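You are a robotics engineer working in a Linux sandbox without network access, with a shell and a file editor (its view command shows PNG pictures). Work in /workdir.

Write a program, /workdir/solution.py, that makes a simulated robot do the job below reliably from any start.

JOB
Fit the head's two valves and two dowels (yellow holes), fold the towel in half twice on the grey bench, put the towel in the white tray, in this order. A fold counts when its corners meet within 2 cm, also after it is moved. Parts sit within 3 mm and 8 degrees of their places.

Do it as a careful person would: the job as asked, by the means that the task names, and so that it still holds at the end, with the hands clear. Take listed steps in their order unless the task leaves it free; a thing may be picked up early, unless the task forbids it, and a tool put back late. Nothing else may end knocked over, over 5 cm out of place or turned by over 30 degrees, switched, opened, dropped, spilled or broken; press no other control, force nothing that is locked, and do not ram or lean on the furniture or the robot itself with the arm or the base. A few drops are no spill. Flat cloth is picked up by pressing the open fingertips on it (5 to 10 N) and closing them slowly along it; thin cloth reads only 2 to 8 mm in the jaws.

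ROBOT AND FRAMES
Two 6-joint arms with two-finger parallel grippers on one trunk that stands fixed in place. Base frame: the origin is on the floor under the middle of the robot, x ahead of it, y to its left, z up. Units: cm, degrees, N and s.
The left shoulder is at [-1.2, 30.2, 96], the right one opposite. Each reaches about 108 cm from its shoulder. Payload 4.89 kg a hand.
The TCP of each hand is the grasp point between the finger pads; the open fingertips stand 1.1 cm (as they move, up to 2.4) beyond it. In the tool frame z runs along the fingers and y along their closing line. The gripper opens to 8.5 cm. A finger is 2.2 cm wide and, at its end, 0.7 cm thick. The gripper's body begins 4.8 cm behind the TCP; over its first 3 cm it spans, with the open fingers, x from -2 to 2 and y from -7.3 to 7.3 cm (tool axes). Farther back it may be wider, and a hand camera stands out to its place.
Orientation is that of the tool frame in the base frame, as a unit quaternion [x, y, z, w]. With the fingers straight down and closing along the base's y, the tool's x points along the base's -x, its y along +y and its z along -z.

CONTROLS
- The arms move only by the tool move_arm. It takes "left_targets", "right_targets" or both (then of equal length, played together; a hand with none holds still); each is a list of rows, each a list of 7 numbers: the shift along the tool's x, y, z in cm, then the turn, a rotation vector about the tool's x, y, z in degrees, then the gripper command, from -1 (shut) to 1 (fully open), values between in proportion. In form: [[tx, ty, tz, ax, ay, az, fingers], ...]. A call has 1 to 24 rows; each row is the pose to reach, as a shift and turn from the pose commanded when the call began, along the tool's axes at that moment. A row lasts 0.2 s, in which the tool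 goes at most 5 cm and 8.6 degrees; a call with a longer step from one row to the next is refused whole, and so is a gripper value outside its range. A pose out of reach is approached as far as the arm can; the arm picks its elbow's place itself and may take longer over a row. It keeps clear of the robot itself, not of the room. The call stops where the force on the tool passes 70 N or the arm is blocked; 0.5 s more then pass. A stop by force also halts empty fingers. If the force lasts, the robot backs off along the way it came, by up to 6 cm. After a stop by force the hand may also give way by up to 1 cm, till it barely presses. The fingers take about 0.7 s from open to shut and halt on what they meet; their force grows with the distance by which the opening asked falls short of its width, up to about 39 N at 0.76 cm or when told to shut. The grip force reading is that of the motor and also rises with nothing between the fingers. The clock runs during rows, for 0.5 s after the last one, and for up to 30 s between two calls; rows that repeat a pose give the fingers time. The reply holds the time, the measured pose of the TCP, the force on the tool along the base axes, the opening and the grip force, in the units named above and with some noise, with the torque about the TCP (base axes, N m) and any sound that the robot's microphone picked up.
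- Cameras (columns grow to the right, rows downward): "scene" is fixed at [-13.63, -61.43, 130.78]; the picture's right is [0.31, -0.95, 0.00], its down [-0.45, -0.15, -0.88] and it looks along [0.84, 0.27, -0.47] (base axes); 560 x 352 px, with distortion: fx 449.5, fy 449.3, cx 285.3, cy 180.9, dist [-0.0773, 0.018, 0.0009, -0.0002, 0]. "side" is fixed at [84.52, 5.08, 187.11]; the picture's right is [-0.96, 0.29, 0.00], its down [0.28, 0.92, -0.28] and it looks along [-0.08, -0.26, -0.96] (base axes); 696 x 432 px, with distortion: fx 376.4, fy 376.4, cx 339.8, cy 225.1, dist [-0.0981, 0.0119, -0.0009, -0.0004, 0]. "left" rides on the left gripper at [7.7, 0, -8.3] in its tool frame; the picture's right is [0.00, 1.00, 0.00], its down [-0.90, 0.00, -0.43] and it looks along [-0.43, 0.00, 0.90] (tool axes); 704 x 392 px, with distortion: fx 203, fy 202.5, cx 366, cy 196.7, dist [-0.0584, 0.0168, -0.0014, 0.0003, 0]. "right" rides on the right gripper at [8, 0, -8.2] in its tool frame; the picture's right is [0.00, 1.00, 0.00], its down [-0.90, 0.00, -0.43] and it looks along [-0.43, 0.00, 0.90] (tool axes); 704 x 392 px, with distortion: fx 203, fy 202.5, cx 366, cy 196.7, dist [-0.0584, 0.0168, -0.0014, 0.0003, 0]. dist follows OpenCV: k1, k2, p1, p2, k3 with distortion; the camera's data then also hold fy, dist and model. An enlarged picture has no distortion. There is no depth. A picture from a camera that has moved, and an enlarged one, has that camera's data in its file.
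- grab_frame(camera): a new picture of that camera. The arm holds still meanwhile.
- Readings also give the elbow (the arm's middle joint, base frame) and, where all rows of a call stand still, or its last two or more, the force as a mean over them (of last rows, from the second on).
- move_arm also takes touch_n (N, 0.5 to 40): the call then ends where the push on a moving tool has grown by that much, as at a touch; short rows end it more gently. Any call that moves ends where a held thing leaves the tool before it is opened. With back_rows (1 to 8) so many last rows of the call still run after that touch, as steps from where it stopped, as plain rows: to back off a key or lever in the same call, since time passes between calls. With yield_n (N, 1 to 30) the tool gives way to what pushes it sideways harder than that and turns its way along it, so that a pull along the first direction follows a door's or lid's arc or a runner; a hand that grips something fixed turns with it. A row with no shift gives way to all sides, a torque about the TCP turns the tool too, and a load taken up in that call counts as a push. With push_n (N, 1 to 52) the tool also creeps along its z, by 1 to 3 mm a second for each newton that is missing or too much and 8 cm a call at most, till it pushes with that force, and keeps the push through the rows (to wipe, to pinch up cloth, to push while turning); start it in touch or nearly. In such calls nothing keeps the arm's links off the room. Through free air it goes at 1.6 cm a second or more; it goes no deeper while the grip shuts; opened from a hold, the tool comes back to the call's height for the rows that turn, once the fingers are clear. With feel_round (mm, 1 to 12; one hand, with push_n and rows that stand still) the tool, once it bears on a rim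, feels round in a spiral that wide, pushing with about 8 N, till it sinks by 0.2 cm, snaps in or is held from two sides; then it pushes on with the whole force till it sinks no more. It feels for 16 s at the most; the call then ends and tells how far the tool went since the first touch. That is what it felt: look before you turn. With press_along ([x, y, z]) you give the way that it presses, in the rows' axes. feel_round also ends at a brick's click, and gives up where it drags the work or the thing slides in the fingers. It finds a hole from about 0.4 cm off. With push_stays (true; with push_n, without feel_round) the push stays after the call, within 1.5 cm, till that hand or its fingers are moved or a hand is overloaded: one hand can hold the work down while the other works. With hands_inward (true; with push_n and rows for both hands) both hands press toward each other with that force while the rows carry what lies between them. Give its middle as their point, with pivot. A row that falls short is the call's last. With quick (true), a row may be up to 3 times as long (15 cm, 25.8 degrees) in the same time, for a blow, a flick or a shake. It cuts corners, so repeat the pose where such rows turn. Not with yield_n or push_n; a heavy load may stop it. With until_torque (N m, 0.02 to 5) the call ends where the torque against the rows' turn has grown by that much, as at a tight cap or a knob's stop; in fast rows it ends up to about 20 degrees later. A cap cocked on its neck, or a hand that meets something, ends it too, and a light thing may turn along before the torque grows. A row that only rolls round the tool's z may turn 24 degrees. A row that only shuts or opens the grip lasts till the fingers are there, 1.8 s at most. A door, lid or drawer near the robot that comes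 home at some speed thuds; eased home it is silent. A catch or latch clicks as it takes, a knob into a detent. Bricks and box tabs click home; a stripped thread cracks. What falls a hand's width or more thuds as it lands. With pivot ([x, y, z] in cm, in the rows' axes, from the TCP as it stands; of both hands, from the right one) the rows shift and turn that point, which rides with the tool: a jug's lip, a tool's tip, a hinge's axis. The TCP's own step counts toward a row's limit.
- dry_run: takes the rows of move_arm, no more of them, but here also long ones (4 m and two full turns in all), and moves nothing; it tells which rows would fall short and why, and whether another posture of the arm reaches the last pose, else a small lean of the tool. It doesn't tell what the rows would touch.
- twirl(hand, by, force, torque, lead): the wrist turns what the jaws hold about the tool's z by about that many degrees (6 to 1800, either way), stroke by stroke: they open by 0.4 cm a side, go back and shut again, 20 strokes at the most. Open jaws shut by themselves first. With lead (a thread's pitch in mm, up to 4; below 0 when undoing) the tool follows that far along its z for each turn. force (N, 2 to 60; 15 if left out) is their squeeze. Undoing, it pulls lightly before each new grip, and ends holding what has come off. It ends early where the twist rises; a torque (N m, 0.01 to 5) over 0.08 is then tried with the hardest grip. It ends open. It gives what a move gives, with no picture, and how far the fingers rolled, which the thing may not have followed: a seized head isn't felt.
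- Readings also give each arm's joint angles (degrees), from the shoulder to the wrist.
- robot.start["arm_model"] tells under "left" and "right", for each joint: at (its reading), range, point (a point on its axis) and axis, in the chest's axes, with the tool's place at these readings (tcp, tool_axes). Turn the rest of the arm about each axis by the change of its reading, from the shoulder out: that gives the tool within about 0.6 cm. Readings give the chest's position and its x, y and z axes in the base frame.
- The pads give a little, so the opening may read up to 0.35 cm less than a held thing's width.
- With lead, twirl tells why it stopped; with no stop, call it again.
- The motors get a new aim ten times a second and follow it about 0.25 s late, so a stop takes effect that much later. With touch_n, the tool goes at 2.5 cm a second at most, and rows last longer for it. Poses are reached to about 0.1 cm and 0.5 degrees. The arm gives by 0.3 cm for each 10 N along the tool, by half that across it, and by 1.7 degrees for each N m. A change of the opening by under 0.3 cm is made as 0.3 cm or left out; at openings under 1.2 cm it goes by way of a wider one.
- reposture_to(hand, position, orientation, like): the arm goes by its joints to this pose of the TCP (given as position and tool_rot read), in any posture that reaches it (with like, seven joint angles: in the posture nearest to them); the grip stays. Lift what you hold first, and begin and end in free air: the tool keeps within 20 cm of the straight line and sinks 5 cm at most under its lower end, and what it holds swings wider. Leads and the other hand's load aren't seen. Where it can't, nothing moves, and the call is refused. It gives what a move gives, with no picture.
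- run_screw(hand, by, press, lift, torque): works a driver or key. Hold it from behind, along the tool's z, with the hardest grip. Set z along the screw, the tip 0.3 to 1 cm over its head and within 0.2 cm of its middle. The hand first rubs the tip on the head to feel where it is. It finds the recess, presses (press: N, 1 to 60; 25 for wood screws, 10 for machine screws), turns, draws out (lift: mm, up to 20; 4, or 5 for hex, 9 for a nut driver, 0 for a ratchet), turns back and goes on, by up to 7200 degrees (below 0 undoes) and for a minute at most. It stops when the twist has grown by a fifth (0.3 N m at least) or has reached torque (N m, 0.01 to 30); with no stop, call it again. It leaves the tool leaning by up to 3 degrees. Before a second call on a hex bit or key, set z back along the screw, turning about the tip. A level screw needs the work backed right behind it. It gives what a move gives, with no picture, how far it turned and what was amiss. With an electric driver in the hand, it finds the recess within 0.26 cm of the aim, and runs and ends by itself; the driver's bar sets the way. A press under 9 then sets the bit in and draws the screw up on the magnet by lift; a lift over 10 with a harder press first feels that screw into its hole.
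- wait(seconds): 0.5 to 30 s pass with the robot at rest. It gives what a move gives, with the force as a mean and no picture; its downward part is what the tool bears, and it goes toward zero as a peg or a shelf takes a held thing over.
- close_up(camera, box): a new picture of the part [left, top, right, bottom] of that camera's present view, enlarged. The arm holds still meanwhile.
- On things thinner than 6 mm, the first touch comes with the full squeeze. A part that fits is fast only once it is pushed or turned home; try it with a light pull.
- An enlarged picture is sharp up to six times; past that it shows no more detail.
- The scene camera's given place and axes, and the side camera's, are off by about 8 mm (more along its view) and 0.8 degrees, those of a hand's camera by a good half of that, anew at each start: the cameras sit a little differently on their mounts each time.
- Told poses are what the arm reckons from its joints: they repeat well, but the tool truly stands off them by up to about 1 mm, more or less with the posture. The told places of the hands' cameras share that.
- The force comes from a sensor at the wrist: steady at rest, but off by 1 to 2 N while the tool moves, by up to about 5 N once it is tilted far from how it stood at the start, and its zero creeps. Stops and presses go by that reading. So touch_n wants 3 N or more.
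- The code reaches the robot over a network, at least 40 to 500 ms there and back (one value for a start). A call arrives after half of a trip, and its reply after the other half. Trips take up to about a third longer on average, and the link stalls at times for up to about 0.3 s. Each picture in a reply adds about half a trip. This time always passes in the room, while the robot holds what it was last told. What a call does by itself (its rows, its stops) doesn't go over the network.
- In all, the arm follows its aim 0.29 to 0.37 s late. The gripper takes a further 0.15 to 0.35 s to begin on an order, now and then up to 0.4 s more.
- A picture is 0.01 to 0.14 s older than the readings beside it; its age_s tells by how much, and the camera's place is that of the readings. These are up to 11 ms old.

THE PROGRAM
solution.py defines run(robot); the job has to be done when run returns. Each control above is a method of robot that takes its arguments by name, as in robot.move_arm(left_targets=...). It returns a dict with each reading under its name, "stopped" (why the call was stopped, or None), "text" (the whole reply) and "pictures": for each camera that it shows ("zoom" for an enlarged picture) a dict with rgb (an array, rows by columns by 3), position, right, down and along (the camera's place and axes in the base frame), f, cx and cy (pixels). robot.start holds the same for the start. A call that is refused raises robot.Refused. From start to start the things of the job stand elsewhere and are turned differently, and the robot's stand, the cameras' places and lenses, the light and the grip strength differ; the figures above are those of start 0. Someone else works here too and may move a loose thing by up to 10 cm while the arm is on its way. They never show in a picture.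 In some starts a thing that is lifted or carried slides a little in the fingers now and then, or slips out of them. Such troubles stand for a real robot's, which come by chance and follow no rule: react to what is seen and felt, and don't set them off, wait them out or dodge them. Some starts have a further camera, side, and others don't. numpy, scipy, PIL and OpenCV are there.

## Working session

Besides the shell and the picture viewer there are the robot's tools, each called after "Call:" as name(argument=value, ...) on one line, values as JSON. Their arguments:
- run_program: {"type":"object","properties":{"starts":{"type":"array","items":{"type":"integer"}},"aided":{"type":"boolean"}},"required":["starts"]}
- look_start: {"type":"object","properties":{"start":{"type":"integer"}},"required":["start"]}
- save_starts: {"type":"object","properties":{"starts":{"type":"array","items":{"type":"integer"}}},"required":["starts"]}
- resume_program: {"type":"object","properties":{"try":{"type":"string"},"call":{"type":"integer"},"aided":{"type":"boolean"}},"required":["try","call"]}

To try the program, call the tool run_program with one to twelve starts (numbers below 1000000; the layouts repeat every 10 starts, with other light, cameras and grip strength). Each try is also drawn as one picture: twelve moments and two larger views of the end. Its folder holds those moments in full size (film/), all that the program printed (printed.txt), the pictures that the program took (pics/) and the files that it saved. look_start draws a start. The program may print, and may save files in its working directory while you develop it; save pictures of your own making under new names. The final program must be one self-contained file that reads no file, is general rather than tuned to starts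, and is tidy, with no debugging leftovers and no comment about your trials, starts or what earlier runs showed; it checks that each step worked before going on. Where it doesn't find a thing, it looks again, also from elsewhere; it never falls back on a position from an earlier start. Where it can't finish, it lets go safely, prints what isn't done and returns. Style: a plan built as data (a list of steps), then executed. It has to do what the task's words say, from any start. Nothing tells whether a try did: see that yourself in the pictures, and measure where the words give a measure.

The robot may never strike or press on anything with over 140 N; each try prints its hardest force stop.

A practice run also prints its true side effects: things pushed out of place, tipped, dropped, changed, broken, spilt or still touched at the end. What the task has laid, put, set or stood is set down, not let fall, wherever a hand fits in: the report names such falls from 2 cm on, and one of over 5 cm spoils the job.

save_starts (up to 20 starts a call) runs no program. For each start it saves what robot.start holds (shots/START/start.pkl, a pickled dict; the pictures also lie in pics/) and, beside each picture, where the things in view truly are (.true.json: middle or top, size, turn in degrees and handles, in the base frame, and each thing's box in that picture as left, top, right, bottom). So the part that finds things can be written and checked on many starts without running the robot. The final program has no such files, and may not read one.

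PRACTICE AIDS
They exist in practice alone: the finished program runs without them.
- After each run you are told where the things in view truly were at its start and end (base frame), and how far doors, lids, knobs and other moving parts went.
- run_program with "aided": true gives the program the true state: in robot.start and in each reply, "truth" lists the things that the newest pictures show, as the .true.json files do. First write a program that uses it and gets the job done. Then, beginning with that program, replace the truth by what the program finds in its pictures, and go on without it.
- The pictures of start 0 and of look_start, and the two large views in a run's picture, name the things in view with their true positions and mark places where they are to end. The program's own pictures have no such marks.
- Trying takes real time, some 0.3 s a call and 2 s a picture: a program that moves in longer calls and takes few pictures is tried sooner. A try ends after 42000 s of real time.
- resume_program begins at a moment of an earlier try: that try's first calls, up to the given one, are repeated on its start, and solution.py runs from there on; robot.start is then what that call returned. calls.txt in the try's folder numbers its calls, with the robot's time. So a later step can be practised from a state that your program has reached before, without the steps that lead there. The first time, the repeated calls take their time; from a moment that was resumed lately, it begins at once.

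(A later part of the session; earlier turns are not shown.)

```bash
cd /workdir && ls && ls src dev && wc -l src/*.py && ls -d tries/* runs/* 2>/dev/null | tail -30
```

```text
__pycache__
build.sh
dev
pics
runs
shots
solution.py
src
start0
dev:
base0.py
cache
cal0.py
cal015.pkl
cal028.pkl
cfeat.py
choice.py
common.py
crop.py
d23.py
dbg.py
dowels.py
e1.py
e10.py
e11.py
e12.py
e13.py
e14.py
e15.py
e16.py
e17.py
e18.py
e19.py
e2.py
e20.py
e21.py
e22.py
e23.py
e24.py
e25.py
e26.py
e27.py
e28.py
e29.py
e3.py
e30.py
e31.py
e32.py
e33.py
e34.py
e35.py
e36.py
e37.py
e38.py
e39.py
e4.py
e40.py
e41.py
e42.py
e43.py
e44.py
e45.py
e5.py
e6.py
e7.py
e8.py
e9.py
ed.py
fake.py
folds.py
lg.sh
lib.py
model0.py
mont.py
old_84_flipped.txt
p1.py
packets.py
parts.pkl
pk.py
res.sh
room0.py
show.py
src_ctx7
states.py
stows.py
sum.sh
taken.py
truths.py

src:
10_geometry.py
20_arm.py
30_view.py
40_rig.py
50_head.py
52_boxes.py
54_parts.py
56_scene.py
60_fitting.py
70_cloth.py
80_folding.py
84_towel.py
90_plan.py
   115 src/10_geometry.py
   134 src/20_arm.py
    74 src/30_view.py
   258 src/40_rig.py
   124 src/50_head.py
    79 src/52_boxes.py
   148 src/54_parts.py
   129 src/56_scene.py
   389 src/60_fitting.py
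   117 src/70_cloth.py
   250 src/80_folding.py
   398 src/84_towel.py
    61 src/90_plan.py
  2276 total
runs/055_start45
runs/056_start44
runs/057_start42
runs/058_start42
runs/059_start42
runs/060_start42
runs/061_start44
runs/062_start44
runs/063_start44
runs/064_start44
runs/065_start44
runs/066_start44
runs/067_start46
runs/067_start47
runs/067_start48
runs/067_start49
runs/068_start50
runs/069_start50
runs/070_start54
runs/070_start56
runs/070_start57
runs/070_start59
runs/071_start51
runs/071_start56
runs/071_start57
runs/071_start58
runs/072_start46
runs/072_start48
runs/072_start49
runs/072_start57
```

```bash
cd /workdir && cat src/84_towel.py
```

```text
# ---------------------------------------------------------------- folding the towel

TOWEL_VIEWS = (((20, -8), 0), ((0, 25), 45), ((0, 0), 150))
TURNED_PINCHES = (0, 30, -30, 60, -60, 180, 150, -150)
FROM_SIDE = 2.3
FAIRLY_OPEN, LEAST_PROMISE = 0.5, 0.005
# By the number of folds: the length of the edge to take next, the towel's depth behind that edge,
# how far behind it the fingers press to slide the towel, how far it then juts over the bench,
# and how far from the bench's front edge the opposite one should come to lie when it is trailed.
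Shape = namedtuple("Shape", "edge depth press overhang trailed")
SHAPES = (Shape(TOWEL_WIDTH, TOWEL_LENGTH, 6.0, 2.0, 6.7),
          Shape(TOWEL_LENGTH / 2, TOWEL_WIDTH, TOWEL_WIDTH / 2, 2.3, 6.4),
          Shape(TOWEL_WIDTH / 2, TOWEL_LENGTH / 2, TOWEL_LENGTH / 4, 2.2, None))


def look_at_towel(scene, place=None, level=CLOTH):
    """Notes the towel's outline as the right camera shows it from three sides."""
    rig, views = scene.rig, []
    rig.travel(LEFT, REST[LEFT])
    middle = at_height(find_heap(scene.look_round()).middle if place is None else place, BENCH)
    for lean, yaw in TOWEL_VIEWS[::1 if rig.pose(RIGHT)[5] < 75 else -1]:
        choices = [(length(more), rig.facing(RIGHT, middle, 45 - more[0] / 2, np.add(lean, more), yaw, (0.0, -0.25)))
                   for more in itertools.product(range(0, 26, 5), range(0, -41, -10))]
        rig.travel(RIGHT, rig.first_free(RIGHT, choices, FULL_OPENING, 2.0), opening=0.0)
        views.append(rig.zoom(RIGHT, middle, 26))
    scene.towel = Outline(views, level)
    tw(rig)
    return scene.towel


def corner_spot(corner, way, from_side=FROM_SIDE):
    """Where to pinch at a corner for the edge that leaves it anticlockwise (1) or clockwise (-1)."""
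    along, body = corner.inward - 45 * way, corner.inward + 45 * way
    return corner.tip + from_side * heading(along) + PINCH_INSET * heading(body), along + 180


def corner_spots(outline, corner, other, way):
    """The spots at two corners. Where an open towel is too narrow, they lie near the hem of the flap that is folded in."""
    missing = (TOWEL_WIDTH - outline.run(corner, other, way)) * (outline.openness > FAIRLY_OPEN)
    ends = ((corner, way), (other, -way))
    folded = np.array([(1.01 - outline.hem_share(end.index, 0, -15 * along)) ** 2 for end, along in ends])
    insets = np.clip(missing * folded / folded.sum() - FROM_SIDE, FROM_SIDE, 4.2)
    return [corner_spot(*end, inset) for end, inset in zip(ends, insets)]


def genuine(outline, corner):
    """The chance that a corner of the outline is one of the towel's own, which lie flat and have hung lowest."""
    behind = min(corner.tip[0] - outline.extreme(180)[0], 15)
    odds = np.exp(4 * outline.hem_share(corner.index, -4, 4) + 0.05 * min(corner.reach, 8) - 0.09 * behind - 1.6)
    return odds / (1 + odds)


def hem_likeness(outline, corner, run, bar):
    """How much the outline from a corner on, for this run and in about the bar's direction, looks like a short hem."""
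    passed = outline.indices(corner.index, 0, run)
    breadth, depth = (max(np.ptp(outline.points @ line), TOWEL_WIDTH) for line in (bar, cross(UP, bar)))
    gaps = np.clip(0.9 - outline.hem[passed], 0, 1).sum() / outline.PER_CM
    notches = np.clip(-outline.bend[passed] - 15, 0, 180).sum() / outline.PER_CM
    in_front = np.clip(-np.sign(run) * bar[1], 0, 1) * np.interp(outline.openness, (0.38, 0.48), (0, 1))
    flaws = max((TOWEL_WIDTH - abs(run)) / 20, (abs(run) - TOWEL_WIDTH) / 5) + gaps / 12 + notches / 100
    return np.exp(1.2 * in_front + np.clip((depth - breadth) / 4, -1.5, 1.5) - flaws)


def edge_spots(outline, corner, way, corners):
    """Pairs of spots at a corner and far along an edge from it, each with its promise of spanning a short hem."""
    pairs = []
    others = [(outline.run(corner, other, way), genuine(outline, other), other) for other in corners]
    for run in range(13, 28, 2):
        point, along = fit_line(outline.stretch(corner.index, way * run - 2, way * run + 2))
        place = point + PINCH_INSET * cross(UP, along)
        worth = 0.15 + 0.35 * outline.hem_share(corner.index, way * run - 2, way * run + 2)
        worth *= run / TOWEL_WIDTH * np.exp(-outline.roughness(circle(place, [0.5, 1.0, 1.5])).mean())
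        pairs.append((run + FROM_SIDE, worth, corner_spot(corner, way), (place, bearing(way * along))))
    for run, chance, other in others:
        pairs.append((run, 0.4 * run / TOWEL_WIDTH + chance ** 2, *corner_spots(outline, corner, other, way)))
    for run, worth, first, second in pairs:
        if length(second[0] - first[0]) > 8.5 and run < TOWEL_WIDTH + 8:
            worth *= genuine(outline, corner) * np.prod([1 - chance for at, chance, _ in others if 0 < at < run])
            yield worth * hem_likeness(outline, corner, way * run, unit(second[0] - first[0])), first, second


def pinch_spots(outline, doubt):
    """Spots for the hands, the best first; with doubt, chance has a say. One hand alone is the last resort."""
    corners = sorted(outline.corners(), key=lambda corner: -genuine(outline, corner))
    pairs = [pair for corner in corners for way in (1, -1) for pair in edge_spots(outline, corner, way, corners)]
    for promise, *spots in sorted(pairs, key=lambda pair: -pair[0] * np.random.lognormal(0.0, doubt))[:12]:
        if promise > LEAST_PROMISE:
            note("promise", None, 100 * promise)
            yield dict(zip((RIGHT, LEFT), sorted(spots, key=lambda spot: spot[0] @ heading(125))))
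    for corner in corners:
        yield {RIGHT: corner_spot(corner, 1)}
    for toward in range(0, 360, 45):
        yield {RIGHT: (outline.extreme(toward) - 4.0 * heading(toward), toward + 90)}


def lane_middle(rig):
    """The y along which the towel is laid out, beside the head."""
    return max(-9.0, *(rig.obstacles[name].corners()[:, 1].max() + TOWEL_WIDTH / 2 + 3 for name in ("head", "pipe")))


def laying(y, span, hanging, lying, dip=3.0):
    """Stations that hang the towel before the bench, brush its hem over the edge and lay this much of it down."""
    way = [(-4, -2), (-4, dip), (7 + dip, dip), (5 + lying, lying - 2.5), (5.5 + lying, lying + 2)]
    return [np.array([FRONT + x, y, BENCH + hanging - down, 0.0, span]) for x, down in way]


def lifting(grasp, y, hanging):
    """Stations that bring the towel past the head and lift it clear of the bench."""
    start = grasp.station
    way = [np.r_[start[:2], max(start[2], BENCH + 10), start[3:]]]
    if start[1] < y - 15:
        way = [np.r_[start[0], passed, BENCH + 25, start[3:]] for passed in (start[1], y - 5)]
    return [*way, np.r_[FRONT + 8, y, BENCH + hanging + 4, 0.0, start[4]]]


def hem_is_caught(grasp):
    """Whether the cameras of both hands show cloth over the bench's front edge."""
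    if len(grasp.poses) < 2:
        return False
    chart = Chart((FRONT - 1.0, BENCH_LOW[1]), (FRONT + 0.5, BENCH_HIGH[1]), 4)
    blue = [chart.draw(view, blueness(view), CLOTH) for view in map(grasp.rig.look, SIDES)]
    note("hem", None, (np.min(blue, axis=0) > 0.1).sum() / 16)
    tw(grasp.rig)
    return (np.min(blue, axis=0) > 0.1).sum() > chart.scale ** 2


def lay_out(grasp, hanging, lay_flat=False):
    """Lifts the towel, draws it taut between the hands, trails it onto the bench and lets go of it."""
    y = lane_middle(grasp.rig)
    if len(grasp.poses) == 1:
        hanging = np.hypot(TOWEL_LENGTH, TOWEL_WIDTH) - PINCH_INSET
    grasp.go(*lifting(grasp, y, hanging), step=2)
    span = grasp.station[4]
    if len(grasp.poses) == 2 and span + 1.6 < grasp.draw_taut() < TOWEL_WIDTH - 2 * FROM_SIDE - 0.5 and lay_flat:
        any(grasp.untwist(hand) for hand in SIDES)
    HOOK("hanging")
    grasp.go(*laying(y, max(grasp.station[4] - 0.5, 0.0), hanging, 18, 5.0)[:3])
    for _ in range(4):
        if not hem_is_caught(grasp):
            break
        grasp.go(grasp.station + [1.5, 0, 1.0, 0, 0], step=0.7)
    for far in np.arange(FRONT + 37, FRONT + 20, -4):
        end = grasp.station + min(far - grasp.station[0], grasp.station[2] - BENCH - 4.5) * np.array([1, 0, -1, 0, 0])
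        way = [end, np.r_[end[:2], BENCH + 4.5, end[3:]]]
        if grasp.plan([*way, way[-1] + [0, 0, 8, 0, 0]]):
            break
    grasp.go(*way)
    open_hands(grasp.rig, grasp.poses, 4.0)
    grasp.go(grasp.station + [0, 0, 8, 0, 0])


def near_edge(outline):
    """The left and right corner of the spread towel's near edge."""
    if outline.openness < 0.45:
        raise Setback("the towel does not lie open")
    corners = [corner for corner in outline.corners() if corner.askew < 20 and not -1.2 < corner.tip[0] - FRONT < 0.3]
    note("corners", None, outline.openness, [(c.tip[:2], round(c.inward), float(c.reach)) for c in outline.corners()])
    for left, right in itertools.permutations(corners, 2):
        edge = right.tip - left.tip
        if (min(left.reach, right.reach) > 5 and abs(length(edge) - TOWEL_WIDTH) < 1.0
                and outline.run(left, right, 1) < TOWEL_WIDTH + 3 and abs(wrap(bearing(edge) + 90)) < 45):
            return left.tip, right.tip
    raise Setback("the towel's near edge does not lie flat")


def packet(outline, shape, facing):
    """The corners of the folded towel, if it is neat and has this shape behind the side that faces this way."""
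    corners = outline.quadrangle(facing)
    sides = np.roll(corners, -1, axis=0) - corners
    excess = np.linalg.norm(sides, axis=1) - [shape.edge, shape.depth] * 2
    ragged = np.max([(outline.points - corner) @ cross(unit(side), UP) for corner, side in zip(corners, sides)], axis=0)
    note("packet", None, corners[:, :2], excess, ragged.min(), ragged.max(), outline.rumpled())
    if any(excess > [0.6, 1.15] * 2) or excess.min() < -1.3 or np.abs(ragged).max() > 1.3 or outline.rumpled() > 3.0:
        raise Setback("the towel's corners do not meet")
    return corners


def check_towel(scene, folds):
    """The left and right corner of the edge to take next, if the towel lies as it should with so many folds."""
    outline = scene.towel or look_at_towel(scene)
    scene.folds = None
    corners = packet(outline, SHAPES[folds], scene.facing) if folds else near_edge(outline)
    scene.folds = folds
    return corners[:2]


def spread(scene):
    """Pinches the towel at a corner and far along its edge, and lays it out so that the opposite edge lies flat."""
    rig, outline = scene.rig, scene.towel or look_at_towel(scene)
    for name in ("loose", "towel"):
        rig.obstacles.pop(name, None)
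    scene.towel, scene.spreads = None, scene.spreads + 1
    y, hanging = lane_middle(rig), TOWEL_LENGTH - PINCH_HEM
    for spots in pinch_spots(outline, np.clip(0.3 * (scene.spreads - 3), 0.0, 0.8)):
        poses = pinch_poses(rig, spots, PINCH_OPENING, TURNED_PINCHES)
        note("spots", None, spots, poses)
        grasp = poses and Grasp(rig, poses, spots)
        if grasp and grasp.plan(lifting(grasp, y, hanging)):
            break
    else:
        raise Setback("the hands cannot get at the towel")
    pinch_up(rig, outline, poses)
    lay_out(Grasp(rig, spots=spots), hanging, outline.openness > FAIRLY_OPEN)
    look_at_towel(scene, (78.0, y))
    check_towel(scene, 0)
    scene.spreads = 0


def edge_to_take(scene, folds):
    if scene.folds != folds:
        raise Undone("the towel has to be laid out anew")
    return check_towel(scene, folds)


def take_edge(scene, left, right, grips):
    """Slides the edge between two corners over the bench's front edge and grips it, each hand at its y and yaw."""
    rig, outline, shape = scene.rig, scene.towel, SHAPES[scene.folds]
    y, inward = lane_middle(rig), wrap(bearing(right - left) + 90)
    scene.towel = None
    if scene.folds:
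        goals = [(FRONT + 17, y + 2)] * (abs(inward) > 25) + [(FRONT - shape.overhang + shape.press, y)]
        slide(rig, outline, (left + right) / 2 + shape.press * heading(inward), goals, -inward)
    else:
        goals = [(FRONT - shape.overhang, y + side * length(right - left) / 2) for side in (1, -1)]
        slide_by_corners(rig, outline, (left, right), at_height(goals, CLOTH), shape.press)
    scene.facing = 180
    take_overhang(rig, {hand: (y + aside, yaw) for hand, (aside, yaw) in grips.items()})
    HOOK("taken")
    scene.folds = None


def edge_poses(left, right, span, inset, height):
    """The hands' poses over the edge between two corners."""
    along = heading(bearing(right - left))
    middle = at_height((left + right) / 2 + inset * cross(UP, along), BENCH + height)
    return {hand: edge_pose(middle - side * span / 2 * along, 0.0, LAYING_LEAN, -side * TOED_IN)
            for hand, side in SIDES.items()}


def align_left_camera(rig, left, right):
    """Corrects the left camera's place by a corner that the right one has measured."""
    rig.travel(RIGHT, REST[RIGHT])
    rig.travel(LEFT, edge_poses(left, right, TOWEL_WIDTH - 2 * FROM_SIDE, 6.5, 7.0)[LEFT], opening=0.0)
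    view = rig.look(LEFT)
    outline, outward = Outline([view]), bearing(left - right) + 45
    error = left - outline.squared(outline.extreme(outward), outward)
    if length(error) < 2.0:
        rig.mounts[LEFT][:3] += error @ view.axes
    rig.travel(LEFT, REST[LEFT])
    note("left mount", None, rig.mounts[LEFT])


def lower_corners(rig):
    """The left and right corner of the edge that lies below the hands."""
    left, right = (Outline([rig.look(hand)]) for hand in (LEFT, RIGHT))
    tips = left.extreme(135), right.extreme(225)
    outward = bearing(tips[0] - tips[1]) + 90
    return np.array([left.squared(tips[0], outward - 45), right.squared(tips[1], outward + 45)])


def bend(grasp, shape, span, earlier):
    """Trails the hanging towel onto the bench and turns back over it where that bends it in its middle.

    Gives the corners of the edge that then lies below the hands, or None if it does not lie well.
    """
    rig, y, held = grasp.rig, lane_middle(grasp.rig), shape.overhang - EDGE_GAP
    way = laying(y, span, shape.depth - held, shape.depth / 2)
    grasp.go(grasp.station + [3, 0, 10, 0, 0], way[0] + [6, 0, 0, 0, 0], *way[:2], lean=25)
    grasp.go(*way[2:4], lean=25, step=1.0)
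    outline = Outline([rig.look(RIGHT)])
    ahead = outline.squared(outline.extreme(225), 225)[0] - FRONT - shape.trailed
    note("ahead", None, ahead)
    if abs(ahead) > 4.5:
        return None
    expected = at_height([(FRONT + 5 + ahead - earlier, y + side * shape.edge / 2) for side in (1, -1)], CLOTH)
    grasp.go(way[4] + [ahead - earlier, 0, 0, 0, 0], lean=25, step=1.0)
    grasp.follow(edge_poses(*expected, span, held + 5.5, 7.0), step=1.0)
    tips = lower_corners(rig)
    note("tips", None, tips)
    tw(rig)
    return tips if np.abs(tips - expected).max() < 6.0 and abs(length(tips[0] - tips[1]) - shape.edge) < 2.0 else None


def turn_over(rig, folds, span):
    """Lays the held towel's lower edge down and the held edge onto it. Gives the corners that then meet.

    Where the lower edge is drawn away as the upper one comes, the towel is bent anew, with an earlier turn.
    """
    grasp, shape, earlier = Grasp(rig), SHAPES[folds], 0.0
    inset = shape.overhang - EDGE_GAP + 0.1 + 0.25 * folds
    for allowed in (1.0, 1.2, 1.5, 1.8):
        tips = bend(grasp, shape, span, earlier)
        if tips is None:
            continue
        grasp.follow(edge_poses(*tips, span, inset + 1.4, 3.0), edge_poses(*tips, span, inset, 1.5), step=0.5)
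        nearest = [Outline([rig.look(hand)]).extreme(180)[0] for hand in (LEFT, RIGHT)]
        drawn = np.clip(tips[:, 0] - nearest, 0, 3).mean()
        note("drawn", None, drawn)
        tw(rig)
        if drawn < allowed:
            break
        earlier += 1.0
    else:
        raise Setback("the towel's lower edge does not lie where it should")
    open_hands(rig, SIDES, 1.3)
    grasp.follow(*({hand: shifted(pose, back) for hand, pose in grasp.poses.items()}
                   for back in ((-4, 0, 0.5), (-7, 0, 5))), step=0.7)
    return tips


def fold(scene, folds):
    """Takes an edge of the towel that has so many folds, and brings it onto the opposite one."""
    left, right = edge_to_take(scene, folds)
    if not folds:
        align_left_camera(scene.rig, left, right)
    span = length(right - left) - 2 * FROM_SIDE
    take_edge(scene, left, right, {hand: (side * span / 2, -side * TOED_IN) for hand, side in SIDES.items()})
    tips = turn_over(scene.rig, folds, span)
    scene.facing = 90
    look_at_towel(scene, tips.mean(axis=0) + [SHAPES[folds].depth / 4, 0, 0])
    check_towel(scene, folds + 1)


# ---------------------------------------------------------------- putting the towel away

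CARRIED = SHAPES[2].depth - SHAPES[2].overhang + EDGE_GAP
OFF_MIDDLE = 1.4
TRAILING = ((-26, 1.2), (-16, 1.8), (-11, 3.3), (-6.5, 6.0), (-2, 9.85))


def over_tray(rig, beyond, height):
    """The pose of the carrying hand this far past the tray's left rim and above its floor."""
    tray = rig.obstacles["tray"]
    ahead = wrap(2 * (tray.yaw + 90)) / 2
    place = tray.middle + (TRAY_SIZE[0] / 2 - beyond) * heading(ahead + 90) + (0.3 + min(beyond + 5, 0) / 4) * heading(ahead)
    place[2] = BENCH + Tray.FLOOR + height
    choices = [(tilt + 3 * abs(toe), make_pose(place, tilt * heading(ahead - 90) + toe * heading(ahead), ahead))
               for tilt in range(-10, 41, 5) for toe in range(-16, 25, 2)]
    return rig.first_free(RIGHT, choices, 2.0, min(1.5, height / 3))


def carry(rig, poses, step):
    rig.move(RIGHT, *poses, step=step)
    note("carry", None, poses[-1], rig.opening(RIGHT))
    check_hold(rig, [RIGHT])


def bring_to_rim(rig):
    """Trails the hanging towel up to the tray's left rim, anew if the tray is no longer where it was."""
    for _ in range(3):
        carry(rig, [over_tray(rig, -28, CARRIED + 3)], 1.3)
        carry(rig, [over_tray(rig, beyond, CARRIED - down) for beyond, down in TRAILING], 1.0)
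        tray = rig.obstacles["tray"]
        shown = Edges([rig.look(RIGHT)], tray.middle, 0.2).agreement(tray)
        note("tray", None, shown)
        if sorted(shown)[1] > 0.2:
            return
        views = []
        for beyond in (-2, 7, 16):
            carry(rig, [over_tray(rig, beyond, CARRIED + 10)], 1.3)
            views.append(rig.look(RIGHT))
        rig.obstacles["tray"] = find_tray(views) or tray
        note("refound", None, tray.middle, rig.obstacles["tray"].middle, rig.obstacles["tray"].yaw)
    raise Setback("the tray is not to be seen")


def stow(scene):
    """Takes the folded towel by its short closed side and draws it over the rim into the tray."""
    rig, end = scene.rig, (TRAY_SIZE[0] - SHAPES[2].depth) / 2 + CARRIED - 1.5
    take_edge(scene, *edge_to_take(scene, 2), {RIGHT: (-OFF_MIDDLE, -90)})
    peeling = (((1, 0, 2), 25), ((4, 0, 5), 0), ((12, 0, CARRIED - 3), 0), ((12, 0, CARRIED + 4), 0))
    carry(rig, [make_pose(rig.pose(RIGHT)[:3] + shift, (lean, 0), -90) for shift, lean in peeling], 1.3)
    bring_to_rim(rig)
    carry(rig, [over_tray(rig, *spot) for spot in ((2, 9), (6, 9), (9.5, 7), (13, 5), (17, 3.4), (end, 1.8))], 1.0)
    rig.grip(RIGHT, 1.6)
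    carry(rig, [over_tray(rig, *spot) for spot in ((end + 1, 3), (end + 2, 3.5), (end + 2, 8))], 0.7)
    tray = rig.obstacles["tray"]
    corners = packet(look_at_towel(scene, tray.middle, CLOTH + Tray.FLOOR + 0.4), SHAPES[2], -90)
    if (np.abs((corners - tray.middle) @ tray.axes) > tray.half).any():
        raise Setback("the towel does not lie within the tray")


def put_towel_down(scene):
    """Gets the hands clear after a setback, and lays the towel on the bench if they still hold it."""
    rig = scene.rig
    rig.stand(RIGHT, 3)
    free = [hand for hand in (LEFT, RIGHT) if not holds_cloth(rig, hand)]
    for hand in free:
        for _ in range(2):
            if rig.pose(hand)[2] < BENCH + 4:
                rig.shift(hand, 2.0 * UP - 5.0 * axes_of(rig.pose(hand))[:, 2], step=1.0)
        if len(free) == 1:
            rig.travel(hand, REST[hand])
    if len(free) < 2:
        scene.towel = scene.folds = None
        lay_out(Grasp(rig), TOWEL_LENGTH - 2.0)
```

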